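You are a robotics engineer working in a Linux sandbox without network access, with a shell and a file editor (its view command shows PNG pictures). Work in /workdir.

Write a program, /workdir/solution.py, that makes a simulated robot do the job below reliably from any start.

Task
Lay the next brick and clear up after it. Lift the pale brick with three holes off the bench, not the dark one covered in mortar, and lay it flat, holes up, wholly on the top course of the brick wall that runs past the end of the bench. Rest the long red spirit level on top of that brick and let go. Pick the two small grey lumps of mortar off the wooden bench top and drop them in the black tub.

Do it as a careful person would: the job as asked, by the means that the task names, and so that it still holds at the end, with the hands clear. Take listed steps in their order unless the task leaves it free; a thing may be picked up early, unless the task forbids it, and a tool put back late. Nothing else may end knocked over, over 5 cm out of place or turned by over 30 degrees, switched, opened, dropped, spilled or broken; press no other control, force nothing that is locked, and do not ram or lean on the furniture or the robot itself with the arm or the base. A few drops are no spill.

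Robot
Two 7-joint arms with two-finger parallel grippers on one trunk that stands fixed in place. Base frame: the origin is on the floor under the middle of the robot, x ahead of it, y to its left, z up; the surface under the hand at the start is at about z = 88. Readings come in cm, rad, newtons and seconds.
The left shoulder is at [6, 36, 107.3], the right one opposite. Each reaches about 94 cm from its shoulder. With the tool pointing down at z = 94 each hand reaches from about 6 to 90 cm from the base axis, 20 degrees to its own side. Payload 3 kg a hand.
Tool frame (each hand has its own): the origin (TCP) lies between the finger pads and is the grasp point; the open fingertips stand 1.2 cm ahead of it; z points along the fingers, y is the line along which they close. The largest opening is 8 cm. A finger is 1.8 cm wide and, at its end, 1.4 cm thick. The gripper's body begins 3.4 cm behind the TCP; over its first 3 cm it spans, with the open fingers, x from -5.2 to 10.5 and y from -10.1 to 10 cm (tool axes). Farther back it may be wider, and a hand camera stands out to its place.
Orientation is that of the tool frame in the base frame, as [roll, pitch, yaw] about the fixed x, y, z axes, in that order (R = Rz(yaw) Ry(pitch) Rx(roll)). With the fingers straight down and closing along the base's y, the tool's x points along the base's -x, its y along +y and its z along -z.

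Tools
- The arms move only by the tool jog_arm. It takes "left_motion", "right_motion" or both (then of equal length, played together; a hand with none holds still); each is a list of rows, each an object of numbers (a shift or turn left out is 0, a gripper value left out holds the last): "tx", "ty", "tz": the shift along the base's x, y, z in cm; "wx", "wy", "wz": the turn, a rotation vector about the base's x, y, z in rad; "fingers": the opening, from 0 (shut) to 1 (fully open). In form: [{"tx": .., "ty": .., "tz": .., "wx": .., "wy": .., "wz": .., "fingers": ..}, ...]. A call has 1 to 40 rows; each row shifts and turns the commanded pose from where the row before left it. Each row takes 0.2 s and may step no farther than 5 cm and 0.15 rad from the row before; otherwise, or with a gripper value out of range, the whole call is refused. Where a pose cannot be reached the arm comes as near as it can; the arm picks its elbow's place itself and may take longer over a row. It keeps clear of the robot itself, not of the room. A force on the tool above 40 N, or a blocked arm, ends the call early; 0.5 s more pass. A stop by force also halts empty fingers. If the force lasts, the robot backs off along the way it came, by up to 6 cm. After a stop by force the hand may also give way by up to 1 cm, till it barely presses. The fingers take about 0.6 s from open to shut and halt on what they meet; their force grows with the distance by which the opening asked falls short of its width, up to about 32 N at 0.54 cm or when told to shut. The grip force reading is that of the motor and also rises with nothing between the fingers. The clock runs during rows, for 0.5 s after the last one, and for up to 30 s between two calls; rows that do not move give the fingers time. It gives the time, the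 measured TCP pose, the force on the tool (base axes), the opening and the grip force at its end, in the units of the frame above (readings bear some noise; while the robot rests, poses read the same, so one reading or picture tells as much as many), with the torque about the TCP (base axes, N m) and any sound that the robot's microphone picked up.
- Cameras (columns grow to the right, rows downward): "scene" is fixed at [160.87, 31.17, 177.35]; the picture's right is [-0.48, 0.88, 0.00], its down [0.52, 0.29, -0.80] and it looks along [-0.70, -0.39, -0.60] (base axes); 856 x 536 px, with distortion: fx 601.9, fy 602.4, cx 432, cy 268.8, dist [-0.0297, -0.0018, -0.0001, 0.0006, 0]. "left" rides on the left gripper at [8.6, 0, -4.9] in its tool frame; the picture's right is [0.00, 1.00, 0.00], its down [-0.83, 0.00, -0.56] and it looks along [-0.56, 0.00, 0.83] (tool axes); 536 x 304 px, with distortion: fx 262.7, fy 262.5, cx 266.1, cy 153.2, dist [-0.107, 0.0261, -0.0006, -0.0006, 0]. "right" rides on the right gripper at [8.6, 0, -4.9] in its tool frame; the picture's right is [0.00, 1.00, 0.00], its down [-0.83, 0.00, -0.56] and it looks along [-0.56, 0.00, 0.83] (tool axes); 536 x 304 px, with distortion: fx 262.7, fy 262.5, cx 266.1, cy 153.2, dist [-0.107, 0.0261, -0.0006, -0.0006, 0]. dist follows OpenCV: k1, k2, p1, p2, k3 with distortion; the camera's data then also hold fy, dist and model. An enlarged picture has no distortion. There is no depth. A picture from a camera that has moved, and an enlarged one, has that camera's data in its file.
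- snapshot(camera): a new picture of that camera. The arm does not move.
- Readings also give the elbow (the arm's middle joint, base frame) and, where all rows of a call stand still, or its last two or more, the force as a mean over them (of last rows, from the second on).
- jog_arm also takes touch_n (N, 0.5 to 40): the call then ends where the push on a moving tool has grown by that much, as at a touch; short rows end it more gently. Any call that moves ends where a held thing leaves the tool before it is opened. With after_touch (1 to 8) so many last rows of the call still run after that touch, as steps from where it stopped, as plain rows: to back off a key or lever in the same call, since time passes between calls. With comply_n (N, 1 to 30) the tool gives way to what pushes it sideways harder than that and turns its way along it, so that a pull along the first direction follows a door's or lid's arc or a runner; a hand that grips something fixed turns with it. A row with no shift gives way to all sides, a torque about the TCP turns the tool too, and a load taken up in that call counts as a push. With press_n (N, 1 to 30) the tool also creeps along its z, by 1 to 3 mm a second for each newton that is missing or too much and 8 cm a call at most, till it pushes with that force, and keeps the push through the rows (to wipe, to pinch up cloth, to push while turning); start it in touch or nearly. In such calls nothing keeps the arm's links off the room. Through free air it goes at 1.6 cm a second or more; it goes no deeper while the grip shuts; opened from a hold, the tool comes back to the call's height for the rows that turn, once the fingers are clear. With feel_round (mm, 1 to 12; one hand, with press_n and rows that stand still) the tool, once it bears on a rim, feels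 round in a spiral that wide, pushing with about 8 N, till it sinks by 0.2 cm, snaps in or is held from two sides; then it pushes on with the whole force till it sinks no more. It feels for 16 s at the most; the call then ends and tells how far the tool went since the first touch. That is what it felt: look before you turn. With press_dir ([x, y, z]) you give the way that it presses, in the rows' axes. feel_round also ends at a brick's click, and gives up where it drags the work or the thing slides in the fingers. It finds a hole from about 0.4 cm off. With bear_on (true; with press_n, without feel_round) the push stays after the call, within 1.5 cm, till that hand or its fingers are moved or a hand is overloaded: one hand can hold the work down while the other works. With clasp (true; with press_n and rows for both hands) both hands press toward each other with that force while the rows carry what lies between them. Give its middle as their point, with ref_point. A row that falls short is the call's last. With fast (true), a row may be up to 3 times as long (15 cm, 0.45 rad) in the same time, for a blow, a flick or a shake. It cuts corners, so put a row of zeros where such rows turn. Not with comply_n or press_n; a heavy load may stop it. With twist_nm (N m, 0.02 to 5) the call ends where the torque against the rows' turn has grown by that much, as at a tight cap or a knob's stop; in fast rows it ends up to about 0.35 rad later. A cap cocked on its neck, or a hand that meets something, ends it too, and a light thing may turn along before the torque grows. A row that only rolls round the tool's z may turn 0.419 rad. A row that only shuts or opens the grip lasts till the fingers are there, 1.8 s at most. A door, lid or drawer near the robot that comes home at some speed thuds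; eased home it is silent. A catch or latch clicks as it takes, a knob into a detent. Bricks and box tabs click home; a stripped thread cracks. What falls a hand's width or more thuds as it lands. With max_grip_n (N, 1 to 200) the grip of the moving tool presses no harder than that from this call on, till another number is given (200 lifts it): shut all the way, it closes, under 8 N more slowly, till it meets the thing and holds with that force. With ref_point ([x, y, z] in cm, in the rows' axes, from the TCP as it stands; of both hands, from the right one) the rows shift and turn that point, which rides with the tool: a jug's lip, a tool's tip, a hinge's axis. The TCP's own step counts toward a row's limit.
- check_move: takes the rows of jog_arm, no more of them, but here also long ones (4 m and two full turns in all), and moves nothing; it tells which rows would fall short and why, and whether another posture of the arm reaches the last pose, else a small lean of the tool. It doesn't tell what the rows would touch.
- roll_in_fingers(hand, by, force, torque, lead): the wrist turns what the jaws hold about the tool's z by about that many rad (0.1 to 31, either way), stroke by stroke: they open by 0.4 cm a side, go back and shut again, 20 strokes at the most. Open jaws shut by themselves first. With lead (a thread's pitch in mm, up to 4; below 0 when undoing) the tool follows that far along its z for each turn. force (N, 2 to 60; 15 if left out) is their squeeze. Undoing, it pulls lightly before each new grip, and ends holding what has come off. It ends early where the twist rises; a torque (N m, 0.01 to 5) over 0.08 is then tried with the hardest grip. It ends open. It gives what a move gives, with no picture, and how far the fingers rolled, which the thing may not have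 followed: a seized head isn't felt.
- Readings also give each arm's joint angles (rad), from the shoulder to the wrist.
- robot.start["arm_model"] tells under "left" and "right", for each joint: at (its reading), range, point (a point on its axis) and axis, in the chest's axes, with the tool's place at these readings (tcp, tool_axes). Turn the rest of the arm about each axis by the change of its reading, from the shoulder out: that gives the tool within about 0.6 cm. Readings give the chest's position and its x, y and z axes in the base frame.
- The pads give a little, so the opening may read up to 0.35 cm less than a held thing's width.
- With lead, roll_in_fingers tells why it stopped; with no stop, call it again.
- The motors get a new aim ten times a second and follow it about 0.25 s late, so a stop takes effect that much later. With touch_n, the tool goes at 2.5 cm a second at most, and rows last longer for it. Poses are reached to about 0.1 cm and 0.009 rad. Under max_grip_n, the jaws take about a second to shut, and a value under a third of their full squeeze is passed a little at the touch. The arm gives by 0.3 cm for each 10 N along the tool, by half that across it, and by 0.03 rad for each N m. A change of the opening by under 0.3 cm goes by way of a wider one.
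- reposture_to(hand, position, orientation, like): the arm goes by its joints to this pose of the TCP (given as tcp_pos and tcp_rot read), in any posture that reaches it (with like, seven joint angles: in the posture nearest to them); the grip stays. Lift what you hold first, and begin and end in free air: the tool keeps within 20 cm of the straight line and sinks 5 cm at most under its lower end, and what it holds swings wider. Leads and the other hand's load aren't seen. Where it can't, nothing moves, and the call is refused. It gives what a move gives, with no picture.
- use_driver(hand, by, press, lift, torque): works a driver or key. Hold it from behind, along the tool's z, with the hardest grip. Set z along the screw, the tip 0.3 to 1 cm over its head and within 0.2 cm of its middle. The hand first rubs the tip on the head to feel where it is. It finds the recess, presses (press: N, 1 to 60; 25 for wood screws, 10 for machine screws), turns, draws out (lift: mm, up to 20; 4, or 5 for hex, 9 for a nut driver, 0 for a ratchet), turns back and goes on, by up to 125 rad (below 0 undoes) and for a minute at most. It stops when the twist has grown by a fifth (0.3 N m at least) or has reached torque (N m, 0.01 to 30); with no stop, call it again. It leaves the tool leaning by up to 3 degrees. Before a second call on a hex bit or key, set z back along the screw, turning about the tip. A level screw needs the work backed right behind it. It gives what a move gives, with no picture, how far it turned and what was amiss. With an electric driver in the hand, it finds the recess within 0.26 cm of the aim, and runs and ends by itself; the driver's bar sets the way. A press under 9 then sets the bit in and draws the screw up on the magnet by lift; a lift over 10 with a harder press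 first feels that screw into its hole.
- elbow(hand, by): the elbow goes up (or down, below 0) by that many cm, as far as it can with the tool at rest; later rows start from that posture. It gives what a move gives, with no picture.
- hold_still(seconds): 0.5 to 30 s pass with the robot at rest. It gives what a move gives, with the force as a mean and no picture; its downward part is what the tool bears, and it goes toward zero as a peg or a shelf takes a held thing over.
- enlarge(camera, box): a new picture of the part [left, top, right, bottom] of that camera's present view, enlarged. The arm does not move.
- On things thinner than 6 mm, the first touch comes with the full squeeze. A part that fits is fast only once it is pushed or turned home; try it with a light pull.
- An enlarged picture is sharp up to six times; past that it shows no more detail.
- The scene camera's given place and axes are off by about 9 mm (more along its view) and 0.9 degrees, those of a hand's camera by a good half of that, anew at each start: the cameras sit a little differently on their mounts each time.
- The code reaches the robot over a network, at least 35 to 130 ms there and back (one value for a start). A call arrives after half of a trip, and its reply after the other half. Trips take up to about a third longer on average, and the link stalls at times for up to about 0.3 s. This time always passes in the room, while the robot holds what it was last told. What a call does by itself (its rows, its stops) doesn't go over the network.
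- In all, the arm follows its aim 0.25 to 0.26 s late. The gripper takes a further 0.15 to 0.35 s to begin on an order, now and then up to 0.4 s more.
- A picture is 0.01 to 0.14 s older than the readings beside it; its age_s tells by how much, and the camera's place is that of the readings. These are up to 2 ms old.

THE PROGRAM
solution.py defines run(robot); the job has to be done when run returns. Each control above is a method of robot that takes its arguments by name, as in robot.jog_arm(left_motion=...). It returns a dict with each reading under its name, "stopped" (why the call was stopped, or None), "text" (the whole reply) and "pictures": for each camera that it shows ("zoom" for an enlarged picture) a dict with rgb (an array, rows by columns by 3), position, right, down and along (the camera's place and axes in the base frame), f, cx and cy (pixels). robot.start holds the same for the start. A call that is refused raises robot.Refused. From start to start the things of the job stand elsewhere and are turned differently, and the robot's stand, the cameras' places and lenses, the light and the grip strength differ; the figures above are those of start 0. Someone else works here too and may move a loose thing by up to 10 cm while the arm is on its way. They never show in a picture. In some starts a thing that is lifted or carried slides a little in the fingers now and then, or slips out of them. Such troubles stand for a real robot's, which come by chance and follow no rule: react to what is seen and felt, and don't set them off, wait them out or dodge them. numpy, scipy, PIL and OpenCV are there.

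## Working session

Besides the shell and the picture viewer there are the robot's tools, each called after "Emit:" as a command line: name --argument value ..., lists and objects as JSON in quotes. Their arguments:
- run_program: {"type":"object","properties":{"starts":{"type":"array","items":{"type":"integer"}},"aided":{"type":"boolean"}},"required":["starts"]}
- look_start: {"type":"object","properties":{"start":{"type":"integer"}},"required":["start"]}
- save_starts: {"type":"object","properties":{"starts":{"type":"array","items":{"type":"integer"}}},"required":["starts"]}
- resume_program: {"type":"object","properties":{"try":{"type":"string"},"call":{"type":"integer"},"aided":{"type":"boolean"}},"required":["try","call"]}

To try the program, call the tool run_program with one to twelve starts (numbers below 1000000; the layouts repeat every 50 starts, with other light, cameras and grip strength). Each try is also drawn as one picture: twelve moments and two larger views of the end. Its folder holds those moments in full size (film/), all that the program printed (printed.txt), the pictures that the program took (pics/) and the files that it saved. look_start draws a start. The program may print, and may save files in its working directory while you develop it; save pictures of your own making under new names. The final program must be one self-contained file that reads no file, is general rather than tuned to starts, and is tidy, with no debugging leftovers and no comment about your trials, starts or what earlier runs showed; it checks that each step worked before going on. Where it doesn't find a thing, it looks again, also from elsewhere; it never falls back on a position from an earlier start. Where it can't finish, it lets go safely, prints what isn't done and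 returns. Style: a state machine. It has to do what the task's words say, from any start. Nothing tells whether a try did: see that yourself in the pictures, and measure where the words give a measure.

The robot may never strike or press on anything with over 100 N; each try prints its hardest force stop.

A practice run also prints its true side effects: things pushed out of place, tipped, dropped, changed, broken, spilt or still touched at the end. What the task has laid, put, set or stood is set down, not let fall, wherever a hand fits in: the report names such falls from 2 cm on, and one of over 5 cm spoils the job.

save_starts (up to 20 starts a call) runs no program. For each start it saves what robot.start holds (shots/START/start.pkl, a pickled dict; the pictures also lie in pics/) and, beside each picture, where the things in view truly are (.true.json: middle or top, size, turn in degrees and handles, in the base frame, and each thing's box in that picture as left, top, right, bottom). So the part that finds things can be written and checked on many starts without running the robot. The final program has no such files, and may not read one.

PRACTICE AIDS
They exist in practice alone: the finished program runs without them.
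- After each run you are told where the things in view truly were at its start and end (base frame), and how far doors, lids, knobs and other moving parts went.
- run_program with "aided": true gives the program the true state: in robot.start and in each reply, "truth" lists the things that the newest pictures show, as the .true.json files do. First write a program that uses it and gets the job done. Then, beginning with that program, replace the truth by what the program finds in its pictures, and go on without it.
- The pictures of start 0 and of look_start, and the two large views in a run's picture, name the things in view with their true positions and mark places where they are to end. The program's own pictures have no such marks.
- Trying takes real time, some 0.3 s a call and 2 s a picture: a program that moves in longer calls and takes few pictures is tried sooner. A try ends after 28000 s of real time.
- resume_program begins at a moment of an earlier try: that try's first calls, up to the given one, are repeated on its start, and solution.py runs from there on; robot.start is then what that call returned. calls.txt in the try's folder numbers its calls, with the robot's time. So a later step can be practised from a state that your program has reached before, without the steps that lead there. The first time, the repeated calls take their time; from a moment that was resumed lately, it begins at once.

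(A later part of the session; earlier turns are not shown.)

View /workdir/runs/044_start139/film.png

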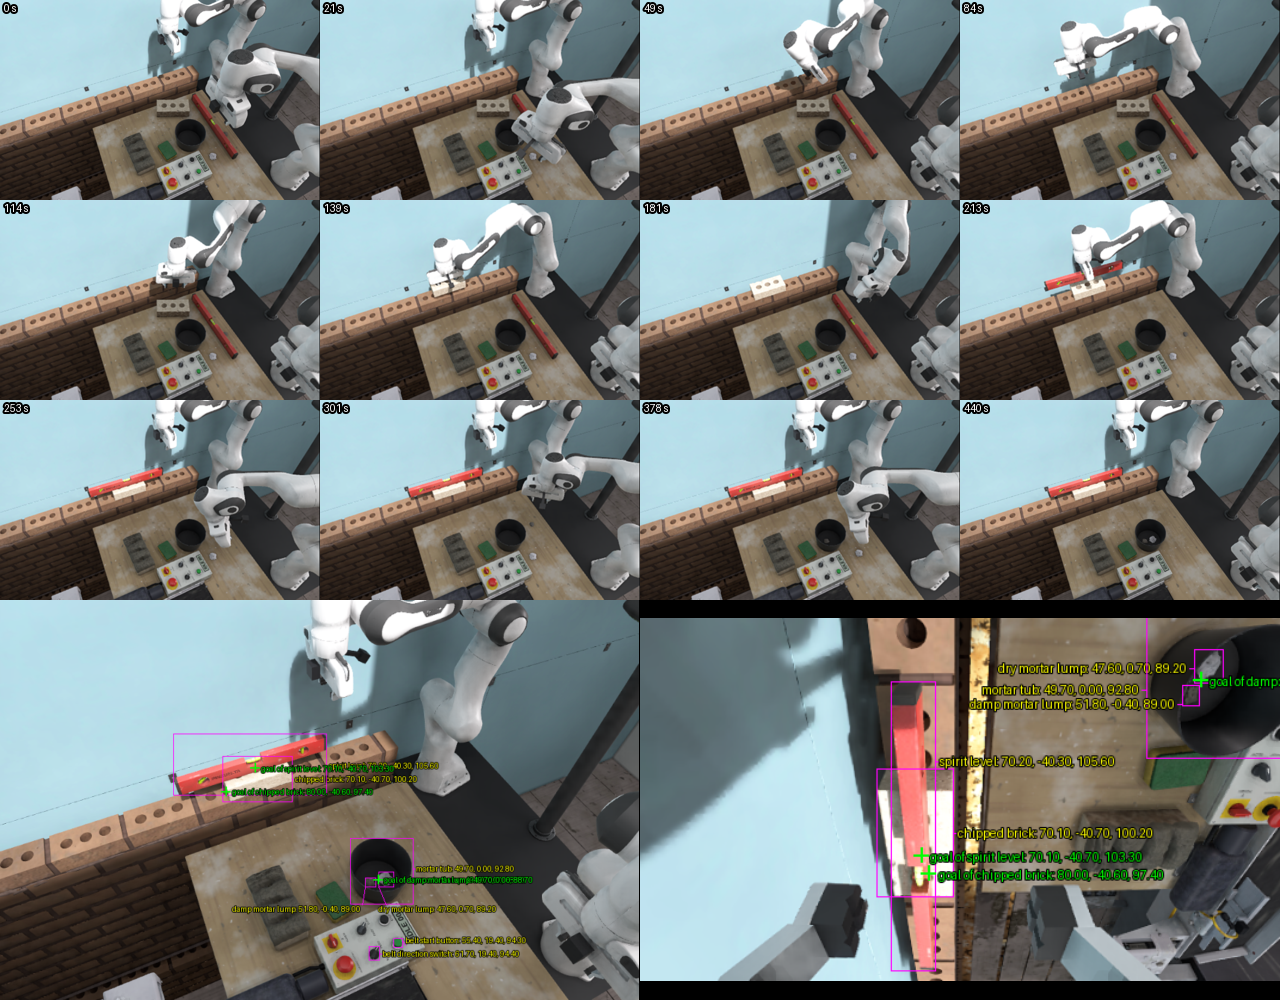

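```bash
cd /workdir && sed -n 400,960p solution.py
```

```text
        if row[:, 2].mean() > 0.8 and not is_orange(tint) and tint.mean() > -0.3:
            bricks.append(Brick(top, wrap(np.arctan2(span[1], span[0]), np.pi), row[:, 2].mean()))
    return bricks


def find_brick(views, z, area=WORK_AREA):
    """The pale brick that most views agree on, or None."""
    found = [brick for view in views for brick in pale_bricks(view, z, area)]
    groups = [[b for b in found if np.linalg.norm(b.place - a.place) < 1.0] for a in found]
    if not groups:
        return None
    group = max(groups, key=lambda g: sum(b.score - 0.7 for b in g))
    yaw = group[0].yaw + np.median([wrap(b.yaw - group[0].yaw, np.pi) for b in group])
    return Brick(np.median([b.place for b in group], axis=0), yaw, max(b.score for b in group))


def find_wall(views, z):
    """The line through the holes of the orange top course, or None."""
    sights = [(view.position, np.r_[hole[:2], z]) for view in views
              for hole in find_holes(view, z, WORK_AREA, 0.85)
              if is_orange(face_tint(view, np.r_[hole[:2], z]))]
    if len(sights) < 6:
        return None
    eyes, holes = np.array(sights).transpose(1, 0, 2)
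    drift = ((holes - eyes) / (holes - eyes)[:, 2:])[:, :2]      # shift per cm of height
    rises = []
    for i, j in itertools.combinations(range(len(holes)), 2):
        gap, closing = (holes[j] - holes[i])[:2], drift[i] - drift[j]
        if np.linalg.norm(gap) < 2.0 and np.linalg.norm(closing) > 0.25:
            rises.append(gap @ closing / (closing @ closing))
    if len(rises) < 2:
        return None
    rise = np.median(rises)
    places = holes[:, :2] + rise * drift
    inliers = np.zeros(len(places), bool)
    for a, b in itertools.combinations(places, 2):
        if np.linalg.norm(b - a) > 15:
            near = abs((places - a) @ np.array([a[1] - b[1], b[0] - a[0]])) < 0.4 * np.linalg.norm(b - a)
            inliers = near if near.sum() > inliers.sum() else inliers
    if inliers.sum() < 6:
        return None
    middle = places[inliers].mean(0)
    way = np.linalg.svd(places[inliers] - middle)[2][0]
    yaw = wrap(np.arctan2(way[1], way[0]), np.pi)
    return Wall(np.r_[middle, z + rise], yaw, places[inliers, 0].max())


# ---------------------------------------------------------------- level and tub

@dataclass
class Level:
    place: np.ndarray   # middle of the underside
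    yaw: float
    upright: bool

    @property
    def width(self):
        return LEVEL_THICK if self.upright else LEVEL_TALL

    @property
    def height(self):
        return LEVEL_TALL if self.upright else LEVEL_THICK

    def covers(self, xy):
        return in_rectangle(xy, self.place, self.yaw, LEVEL_LENGTH + 2.0, self.width + 3.0)

    def rests_on(self, brick):
        """Whether it lies along the middle of the brick's top."""
        return (in_rectangle(self.place[:2], brick.place, brick.yaw, BRICK[0] / 2, BRICK[1] / 2)
                and abs(wrap(self.yaw - brick.yaw, np.pi)) < 0.2 and abs(self.place[2] - brick.place[2]) < 1.0)

    def points(self, half, heights, step):
        box = lattice((-half, half), (-self.width / 2, self.width / 2), heights, step)
        return self.place + box @ Rotation.from_euler("z", self.yaw).as_matrix().T

    def corners(self):
        """Corners of the red part, without the dark end caps."""
        return self.points(LEVEL_LENGTH / 2 - LEVEL_CAP, (0.0, self.height), LEVEL_LENGTH)

    def footprint(self):
        return self.points(LEVEL_LENGTH / 2, (0.3, 0.3), 1.0)


def redness(view):
    red, green, blue = np.moveaxis(view.tint, -1, 0)
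    return ramp(red - 2 * green + blue, 0.18, 0.32) * ramp(red - green, 0.0, 0.1)


def darkness(view):
    return ramp(view.tint.mean(-1), -0.4, -0.8) * ramp(view.tint[..., 0] - view.tint[..., 2], -0.08, -0.2)


def outline_match(views, masks, corners):
    """How well the outline of a convex body follows the masks' edges (up to 1), and the share seen."""
    gain = seen_count = 0
    for view, mask in zip(views, masks):
        hull = cv2.convexHull(view.project(corners))[:, 0]
        ends = np.vstack([hull, hull[:1]])
        length = np.r_[0, np.cumsum(np.linalg.norm(np.diff(ends, axis=0), axis=1))]
        if np.min((corners - view.position) @ view.axes[:, 2]) < 2:
            continue
        steps = np.linspace(0, length[-1], 120, endpoint=False)
        rim = np.stack([np.interp(steps, length, ends[:, k]) for k in (0, 1)], -1)
        way = np.roll(rim, -1, 0) - np.roll(rim, 1, 0)
        out = 3 * way[:, ::-1] * (1, -1) / (np.linalg.norm(way, axis=1, keepdims=True) + 1e-6)
        values, seen = view.read(mask, np.float32([rim - out, rim + out]))
        seen = seen.all(0)
        gain += (values[0] - values[1])[seen].sum()
        seen_count += seen.sum()
    return gain / max(seen_count, 1), seen_count / 120


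def climb(score, start, steps):
    """The nearby maximum of a score."""
    simplex = np.vstack([start, start + np.diag(steps)])
    return optimize.minimize(lambda p: -score(p), start, method="Nelder-Mead",
                             options=dict(initial_simplex=simplex, xatol=2e-3, fatol=1e-3, maxfev=250)).x


def find_level(views, z):
    """The level where it rests on a surface at height z, on edge or flat, or None."""
    masks = [redness(view) for view in views]
    grid = Grid(WORK_AREA, 0.25)
    red = vote(views, masks, grid.at(z + 1.5)) > 0.55
    labels, count = ndimage.label(ndimage.binary_dilation(red, iterations=6))
    if count == 0:
        return None
    places = grid.xy[red & (labels == 1 + np.argmax(np.bincount(labels[red])[1:]))]
    if len(places) < 400:
        return None
    way = np.linalg.svd(places - places.mean(0), full_matrices=False)[2][0]
    middle, yaw = places.mean(0), wrap(np.arctan2(way[1], way[0]), np.pi)
    soft = [blur(mask, 1.5) for mask in masks]
    fits = []
    for upright in (True, False):
        def posed(p):
            return Level(np.r_[middle, z] + p[0] * unit(yaw + np.pi / 2), yaw + p[1], upright)
        level = posed(climb(lambda p: outline_match(views, soft, posed(p).corners())[0],
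                            np.zeros(2), [0.5, 0.02]))
        level = centre_lengthwise(views, masks, level)
        if level:
            fits.append((outline_match(views, soft, level.corners())[0], level))
    score, level = max(fits, key=lambda fit: fit[0], default=(0.0, None))
    return level if score > 0.5 else None


def centre_lengthwise(views, masks, level):
    """Slide the level along itself till it covers the red on its top; None if no end is in sight."""
    along = np.arange(-40, 40, 0.1)
    line = level.place + level.height * UP + along[:, None] * unit(level.yaw)
    values, seen = np.array([view.sample(mask, line) for view, mask in zip(views, masks)]).swapaxes(0, 1)
    red = np.where(seen > 0, values, 1.0).min(0)
    known = seen.any(0)
    half = LEVEL_LENGTH / 2 - LEVEL_CAP
    shifts = np.arange(-15, 15, 0.1)
    fit = np.array([((2 * red - 1) * known)[abs(along - s) < half].sum() for s in shifts])
    best = shifts[fit > fit.max() - 1]
    if np.ptp(best) > 2.5:
        return None
    return Level(level.place + best.mean() * unit(level.yaw), level.yaw, level.upright)


def tub_corners(foot):
    return foot + np.vstack([circle(TUB_FOOT, 0.0, 24), circle(TUB_RIM, TUB_TALL, 36)])


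def find_tub(views, bench, area=WORK_AREA):
    """The middle of the tub's foot, or None."""
    masks = [darkness(view) for view in views]
    grid = Grid(area, 0.4)
    radius = np.hypot(*np.mgrid[-30:31, -30:31]) * grid.step
    score = 0
    for z, size in ((bench, TUB_FOOT), (bench + TUB_TALL, TUB_RIM)):
        disc, ring = radius < size, (radius > size + 0.5) & (radius < size + 3.5)
        dark = vote(views, masks, grid.at(z))
        score += cv2.filter2D(dark, -1, disc / disc.sum() - ring / ring.sum())
    soft = [blur(mask, 2.0) for mask in masks]

    def match(xy):
        score, share = outline_match(views, soft, tub_corners(np.r_[xy, bench]))
        return score * min(share / 0.5, 1.0)

    places = [climb(match, grid.place(cell), [0.6, 0.6]) for cell in peaks(score, 20, 0.3)[:3]]
    best = max(places, key=match, default=None)
    return np.r_[best, bench] if places and match(best) > 0.4 else None


# ---------------------------------------------------------------- lumps

@dataclass(frozen=True)
class Lump:
    name: str
    radius: float
    height: float
    weights: tuple      # mix of the log colours in which it stands out from the bench
    greys: tuple        # limits of its log red less its log blue, against the wood's
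    shades: tuple       # limits of its log brightness, against the wood's
    in_tub: float       # least contrast in log brightness with the tub's floor
    pinch: float        # the way across its steep sides, as an angle from its longest way
    askew: float        # the cost of a pinch across its sloping sides instead
    clear: float = 0.62     # least share of bare bench round it


LUMPS = (Lump("dark lump", 1.35, 1.1, (-1.6, 0.0, 0.9), (-0.38, -0.16), (-0.8, 0.3), 0.08, -1.1, 1.3),
         Lump("pale lump", 1.9, 1.6, (-0.8, 0.0, 1.6), (-0.55, -0.29), (-0.3, 1.0), 0.45, -1.6, 0.3))


@dataclass
class Spot:
    """How a lump lies."""
    place: np.ndarray   # middle of the underside
    radius: float
    yaw: float          # its longest way

    def covers(self, xy):
        return np.linalg.norm(xy - self.place[:2], axis=-1) < self.radius + 0.5

    def footprint(self):
        return self.place + circle(self.radius, 0.3, 12)


def against_bench(view, site, points):
    """Whether the view has the bench top behind these points, and not the floor beyond its edges."""
    rays = points - view.position
    return site.inset(view.position + rays * (site.bench - view.position[2]) / rays[..., 2:]) > 0.2


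def bench_plan(view, site, points):
    """The colours at these points, with plain wood in place of the floor, and which are in sight."""
    tint, seen = view.sample(view.tint, points)
    return tint * against_bench(view, site, points)[..., None], seen


def blob_contrast(grid, plan, seen, radius):
    """By how much a disc stands out from its surroundings in the two weakest of eight directions."""
    reach = int((radius + 1.2) / grid.step)
    x, y = np.mgrid[-reach:reach + 1, -reach:reach + 1] * grid.step
    distance, sector = np.hypot(x, y), np.round(np.arctan2(y, x) * 4 / np.pi) % 8
    contrasts = []
    for k in range(8):
        inner = (sector == k) & (distance > 0.3 * radius) & (distance < radius - 0.2)
        outer = (sector == k) & (distance > radius + 0.25) & (distance < radius + 1.0)
        contrasts.append(cv2.filter2D(plan, -1, inner / inner.sum() - outer / outer.sum()))
    weakest = np.sort(contrasts, axis=0)
    whole = cv2.erode(seen.astype(np.uint8), (distance < radius + 0.6).astype(np.uint8))
    return (0.3 * weakest[0] + 0.7 * weakest[1]) * whole


def measure_lump(view, lump, site, place):
    """The middle of the blob near this place, or None unless it is like the lump and has bench round it."""
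    grid = Grid(square(place, lump.radius + 2.0), 0.1)
    tint = bench_plan(view, site, grid.at(place[2]))[0]
    plan = tint @ np.float32(lump.weights)
    beyond = np.linalg.norm(grid.xy - place[:2], axis=-1) - lump.radius
    core, near, ring = beyond < -0.6, beyond < 0.5, (beyond > 0.6) & (beyond < 1.6)
    colour, bare = np.median(tint[core], axis=0), is_bare(tint[ring])
    if not (bare.mean() > lump.clear and lump.greys[0] < colour[0] - colour[2] < lump.greys[1]
            and lump.shades[0] < colour.mean() < lump.shades[1]):
        return None
    blob = near & (plan > (np.median(plan[ring][bare]) + np.median(plan[core])) / 2)
    return grid.xy[blob].mean(0) if blob[beyond < -0.25].mean() > 0.85 else None


def lump_sightings(view, lump, site, area):
    """Blobs like the lump, as rows of x, y and their contrast."""
    grid, z = Grid(area, 0.2), site.bench + lump.height / 2
    tint, seen = bench_plan(view, site, grid.at(z))
    contrast = blob_contrast(grid, tint @ np.float32(lump.weights), seen, lump.radius)
    blobs = [(measure_lump(view, lump, site, np.r_[grid.place(cell), z]), contrast[tuple(cell)])
             for cell in peaks(contrast, 15, 0.14)[:30]]
    return np.reshape([(*middle, score) for middle, score in blobs if middle is not None], (-1, 3))


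def longest_way(views, lump, site, place):
    """The direction in which the outline of the lump at this place is longest."""
    grid = Grid(square(place, lump.radius + 2.0), 0.04)
    beyond = np.linalg.norm(grid.xy - place[:2], axis=-1) - lump.radius
    core, near, ring = beyond < -0.6, beyond < 0.7, (beyond > 0.9) & (beyond < 1.8)
    points = grid.at(place[2] + 0.3 * lump.height)
    votes, voters = np.zeros(grid.shape), np.zeros(grid.shape)
    for view in views:
        tint, seen = bench_plan(view, site, points)
        plan = tint @ np.float32(lump.weights)
        bench, top = np.median(plan[ring]), np.median(plan[core])
        if seen[near].all() and top > bench + 0.1:
            votes += ramp((plan - bench) / (top - bench), 0.3, 0.7)
            voters += against_bench(view, site, points)
    outline = grid.xy[core | (near & (votes > 0.63 * np.maximum(voters, 1)))]
    ways = circle(1.0, 0.0, 72)[:36, :2]
    lengths = ndimage.gaussian_filter1d(np.ptp(outline @ ways.T, axis=0), 2.5, mode="wrap")
    return np.pi * lengths.argmax() / len(ways)


def find_lump(views, lump, site, area=WORK_AREA):
    """The lump on the bench top where most views agree on it, or None."""
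    sightings = np.vstack([lump_sightings(view, lump, site, area) for view in views])
    best, best_score = None, 0.14
    for sighting in sightings:
        group = sightings[np.linalg.norm(sightings[:, :2] - sighting[:2], axis=1) < 0.7]
        place = np.r_[np.median(group[:, :2], axis=0), site.bench]
        witnesses = sum(view.sample(view.grey, place + circle(3.0, 0.0, 8))[1].all() for view in views)
        score = group[:, 2].sum() / max(witnesses, len(group))
        if len(group) >= min(2, len(views)) and score > best_score:
            best, best_score = place, score
    return None if best is None else Spot(best, lump.radius, longest_way(views, lump, site, best))


def lump_in_tub(view, lump, tub):
    """Whether a blob like the lump shows on the tub's floor."""
    grid = Grid(square(tub, TUB_RIM + 2), 0.2)
    tint, seen = view.sample(view.tint, grid.at(tub[2] + lump.height))
    inside = np.linalg.norm(grid.xy - tub[:2], axis=-1) < TUB_FOOT - 0.8
    return blob_contrast(grid, tint.mean(-1), seen, lump.radius)[inside].max() > lump.in_tub


# ---------------------------------------------------------------- grasps

@dataclass
class Grasp:
    pose: Pose
    opening: float
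    way_out: np.ndarray     # the hand comes and goes along this direction
    cost: float             # of its awkwardness

    def backed(self, distance):
        return self.pose.shifted(distance * self.way_out)

    def shifted(self, shift):
        return replace(self, pose=self.pose.shifted(shift))

    def resembles(self, other):
        return self.pose.is_near(other.pose, 1.5, (0.2, 0.04, 0.04))


class Surroundings:
    """Distances to all that stands round a thing which an arm is to grip, the thing itself left out.

    The tub, the wall and the lumps at the given places are known bodies. Elsewhere on the bench,
    space counts as filled unless some view saw bare bench through it.
    """

    def __init__(self, views, site, thing, arm, lump_places, failed_grasps):
        self.site, self.bench, self.thing, self.arm = site, site.bench, thing, arm
        self.failed_grasps = failed_grasps
        self.grid = grid = Grid(square(thing.place, 36.0), 0.5)
        rises = grid.step * (np.arange(50) + 0.5)
        bare = [np.float32(is_bare(view.tint)) for view in views]
        hidden = [vote(views, bare, grid.at(site.bench + rise)) < 0.1 for rise in rises[rises < CLUTTER_TALL]]
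        heights = grid.step * np.cumprod(hidden, axis=0).sum(0)
        from_tub = np.linalg.norm(grid.xy - site.tub[:2], axis=-1)
        across = site.wall.across(grid.xy)
        heights[(heights < 1.2) | (site.inset(grid.xy) < 1.0) | (from_tub < TUB_RIM + 1.0)] = 0.0
        for place in lump_places:
            heights = np.maximum(heights, 1.0 * (np.linalg.norm(grid.xy - place[:2], axis=-1) < 1.5))
        heights[thing.covers(grid.xy)] = 0.0
        heights[abs(across) < BRICK[1] / 2] = site.wall_top - site.bench
        heights[across < -ROOM_BEHIND_WALL] = np.inf
        tub = from_tub[..., None] < np.interp(rises, (0, TUB_TALL), (TUB_FOOT, TUB_RIM)) + 0.1
        filled = (rises < heights[..., None]) | (tub & (rises < TUB_TALL))
        filled[0, 0, 0] = True
        depth = ndimage.distance_transform_edt(~filled) - ndimage.distance_transform_edt(filled)
        self.distances = grid.step * (depth - 0.5 * np.sign(depth))

    def clearance(self, points):
        cells = (points - np.r_[self.grid.origin, self.bench + self.grid.step / 2]) / self.grid.step
        return ndimage.map_coordinates(self.distances, cells.T, order=1, mode="nearest").min()

    def room(self, grasp):
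        """The room that the hand has on its way in, and that its fingers have."""
        fingers = np.vstack([finger_points(grasp.opening, side) for side in (1, -1)])
        hand, fingers = grasp.pose.carry(HAND_POINTS), grasp.pose.carry(fingers)
        if fingers[:, 2].min() < self.bench:
            return -np.inf, -np.inf
        way = np.arange(0.0, 7.0, 2.0)[:, None, None] * grasp.way_out
        return (min(self.clearance((hand + way).reshape(-1, 3)), 1.5 * (hand[:, 2].min() - self.bench)),
                self.clearance((fingers + way).reshape(-1, 3)))

    def rate(self, grasp):
        """What the grasp's room is worth, less its cost. The first few millimetres are worth the most."""
        hand, fingers = self.room(grasp)
        return (min(3.0 * hand, 1.5 + 0.5 * hand, 2.25) + min(2.0 * fingers, 0.4 + fingers, 1.2)
                - grasp.cost - 3.0 * self.arm.is_cramped(grasp.pose)
                - 0.5 * sum(map(grasp.resembles, self.failed_grasps)))

    def best_grasp(self, grasps):
        """The best of the grasps that the arm can reach."""
        left = sorted(grasps, key=self.rate, reverse=True)
        while left and self.room(left[0])[0] > -1.0:
            if self.arm.reaches(left[0]):
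                return left[0]
            left = [grasp for grasp in left if not grasp.resembles(left[0])]
        raise Setback("the hand has no room, or does not reach")

    def best_slide(self, holds, grasps):
        """A hold, and a shift over the bench that frees the thing for far better grasps; else None twice."""
        footprint, present = self.thing.footprint(), max(map(self.rate, grasps))
        easy = sorted(grasps, key=lambda g: g.cost)[:120:4]
        holds = sorted(holds, key=self.rate, reverse=True)[:40]
        needed = np.minimum(self.room(holds[0]), 0.4) - 0.1
        margin = min(self.clearance(footprint), 0.6) - 0.1
        parts = np.linspace(0.0, 1.0, 5)[:, None]

        def worth(shift):
            if (self.site.inset(self.thing.place + shift) < 5.0
                    or any(self.clearance(footprint + part) < margin for part in parts * shift)):
                return -np.inf
            return np.mean(sorted(self.rate(g.shifted(shift)) for g in easy)[-2:]) - 0.03 * np.linalg.norm(shift)

        shifts = np.vstack([circle(distance, 0.0, 16) for distance in (4.0, 6.5, 9.0, 12.0)])
        worths = np.array([worth(shift) for shift in shifts])
        for shift in shifts[np.argsort(-worths)[:np.sum(worths > present + 0.3)]]:
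            for hold in holds:
                if (all(np.all(self.room(hold.shifted(part)) > needed) for part in parts * shift)
                        and self.arm.reaches(hold, shift)):
                    return hold, shift
        return None, None


def brick_grasps(arm, brick):
    """The fingers go into the two outer holes and close along the brick."""
    for heading in arm.headings(brick.place, brick.yaw + np.pi / 2, np.pi):
        for pitch in (0.0, 0.08, 0.16):
            yield Grasp(Pose(brick.place - 1.7 * UP, (heading, pitch, 0.0)), FULL_OPENING, UP,
                        4.0 * pitch + 0.1 * abs(heading + np.pi / 2))


def level_grasps(arm, level, offsets=(0.0,), rolls=np.linspace(-0.7, 0.7, 29)):
    """The fingers close across the level, this far from its middle.

    The hand may lean away from what stands beside it; the level then tips with it as the fingers close.
    """
    for offset, roll, depth in itertools.product(offsets, rolls, (1.0, 1.4, 1.8)):
        opening, rise = min(level.width + 3.0 + abs(roll), FULL_OPENING), max(level.height - depth, FINGERTIP + 0.35)
        if rise - FINGERTIP * np.cos(roll) - (opening / 2 + FINGER_THICK) * abs(np.sin(roll)) < 0.3:
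            continue
        place = level.place + offset * unit(level.yaw) + rise * UP
        for heading in arm.headings(place, level.yaw, np.pi):
            pose = Pose(place, (heading, 0.0, roll))
            yield Grasp(pose, opening, -pose.axes[:, 2],
                        1.5 * abs(roll) - 0.8 * depth + 0.05 * abs(heading + 1) + 0.05 * abs(offset))


def lump_grasps(arm, lump, spot):
    """A pinch with the lowest part of the fingertips just over the bench, at best across the steep sides.

    A leaning hand reaches a little past the middle, so that a lump that escapes does so into the open.
    """
    best = spot.yaw + lump.pinch + np.pi / 2
    for heading, pitch in itertools.product(arm.headings(spot.place, best, np.pi / 24),
                                            (-0.35, -0.2, -0.1, 0.0, 0.15, 0.3, 0.5, 0.7)):
        past = 0.22 * lump.radius * np.clip(pitch / 0.3, -1.0, 1.0)
        pose = Pose(spot.place + 0.15 * UP - past * unit(heading), (heading, pitch, 0.0))
        pose = pose.shifted(-pose.axes @ (-0.9 * np.sign(pitch), 0.0, FINGERTIP))
        yield Grasp(pose, 2 * lump.radius + 2.0, -pose.axes[:, 2],
                    lump.askew * np.interp(abs(wrap(heading - best, np.pi)), (0.0, 0.35, 0.95), (0.0, 0.15, 1.0))
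                    + min(4.0 * abs(pitch), 0.7 + abs(pitch)) + 0.05 * abs(heading - arm.bearing(spot.place)))


# ---------------------------------------------------------------- arms

class Setback(Exception):
    """A step did not go as planned."""


class Missing(Setback):
    """A thing was searched for in vain."""


class Slip(Setback):
    """What was held has fallen."""


class Arm:
    """One arm with its gripper and camera."""

    def __init__(self, robot, side, home, lane, turns, sweep):
        self.robot, self.side = robot, side
        self.shoulder = LEFT_SHOULDER * (1, 1 if side == "left" else -1, 1)
        self.home = Pose(home, np.zeros(3))
        self.lane = lane            # limits of y for looking
        self.turns = turns          # limits of the heading, from the arm's bearing
        self.sweep_poses = [Pose(row[:3], (*row[3:], 0.0)) for row in sweep]
        self.mount, self.wood = np.zeros(6), None
        self.load = None            # width of what it holds
        self.trail = []             # the way that it came with this load
        self.pose = self.home
        self.note(robot.start)

    def note(self, reply):
        position, turn, self.joints, self.width, force, torque = (
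            reply[f"{self.side}_{name}"]
            for name in ("tcp_pos", "tcp_rot", "joint angles", "grip_width", "wrist_force", "wrist_torque"))
        angles = Rotation.from_matrix(Rotation.from_euler("xyz", turn).as_matrix() @ TOOL_DOWN).as_euler("ZYX")
        angles[0] = self.pose.angles[0] + wrap(angles[0] - self.pose.angles[0])
        self.pose = Pose(position, angles)
        self.force, self.torque = np.array(force), np.array(torque)

    def bearing(self, point):
        return np.arctan2(point[1] - self.shoulder[1], point[0] - self.shoulder[0])

    def headings(self, point, first, period):
        """The headings, a period apart, that the wrist can take at this point."""
        low, high = self.bearing(point) + np.array(self.turns)
        return first + period * np.arange(np.ceil((low - first) / period), (high - first) / period)

    def is_cramped(self, pose):
        return np.linalg.norm((pose.position - WRIST_BACK * pose.axes[:, 2] - self.shoulder)[:2]) < WRIST_NEAREST

    def way_to(self, goal, height=TRAVEL_Z):
        """Poses that lead from here up to this height, across and down to the goal.

        The hand is pitched only low down and on short turns, or the wrist would lock.
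        """
        far = abs(goal.angles[0] - self.pose.angles[0]) > 1.7
        way = [pose.eased(height) for pose in (self.pose, goal) if far or pose.position[2] < height]
        return [pose for pose in way if not (pose.is_near(self.pose) or pose.is_near(goal))] + [goal]

    def reaches(self, grasp, shift=0.0):
        """Whether the hand can come to this grasp from where it is, make this shift and rise again."""
        after = grasp.shifted(shift)
        way = (self.pose, *self.way_to(grasp.backed(6.0)), grasp.pose, after.pose, after.backed(4.0),
               after.backed(4.0).eased(TRAVEL_Z))
        rows = [row for start, goal in itertools.pairwise(way) for row in start.rows_to(goal, 25.0, 0.5)]
        return "fall short" not in self.robot.check_move(**{f"{self.side}_motion": rows})["text"]

    def jog(self, rows, **limits):
        """Play the rows; gives the reason if they were stopped."""
        if self.load:
            self.trail.append(self.pose)
        for first in range(0, len(rows), 24):
            reply = self.robot.jog_arm(**{f"{self.side}_motion": rows[first:first + 24]}, **limits)
            self.note(reply)
            if self.load and (self.width < self.load / 2 or "left the tool" in (reply["stopped"] or "")):
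                self.load = None
                raise Slip("the load slipped out of the fingers")
            if reply["stopped"]:
                return reply["stopped"]
        return None

    def move(self, goal, step=4.0, rest=0):
        """Go straight to the goal through free air, more gently with a load."""
        rows = self.pose.rows_to(goal, min(step, 2.0), 0.08) if self.load else self.pose.rows_to(goal, step)
        stopped = self.jog(rows + [{}] * rest)
        if stopped:
            raise Setback(f"the {self.side} arm was held up ({stopped})")

    def settle(self, goal, within=0.06, step=2.0):
        """Move, and correct till the tool reads the goal."""
        for _ in range(5):
            self.move(goal, step)
            miss = goal.position - self.pose.position
            if np.linalg.norm(miss[:2]) < within and abs(goal.angles - self.pose.angles).max() < 0.008:
                break
        if np.linalg.norm(miss[:2]) > 0.5 or abs(miss[2]) > 1.5:
            raise Setback(f"the {self.side} arm cannot reach its goal")

    def feel(self, goal, force, step=0.3):
        """Creep toward the goal; tells whether something was touched."""
        return self.jog(self.pose.rows_to(goal, step), touch_n=force) is not None

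    def travel(self, goal, height=TRAVEL_Z, rest=0):
```

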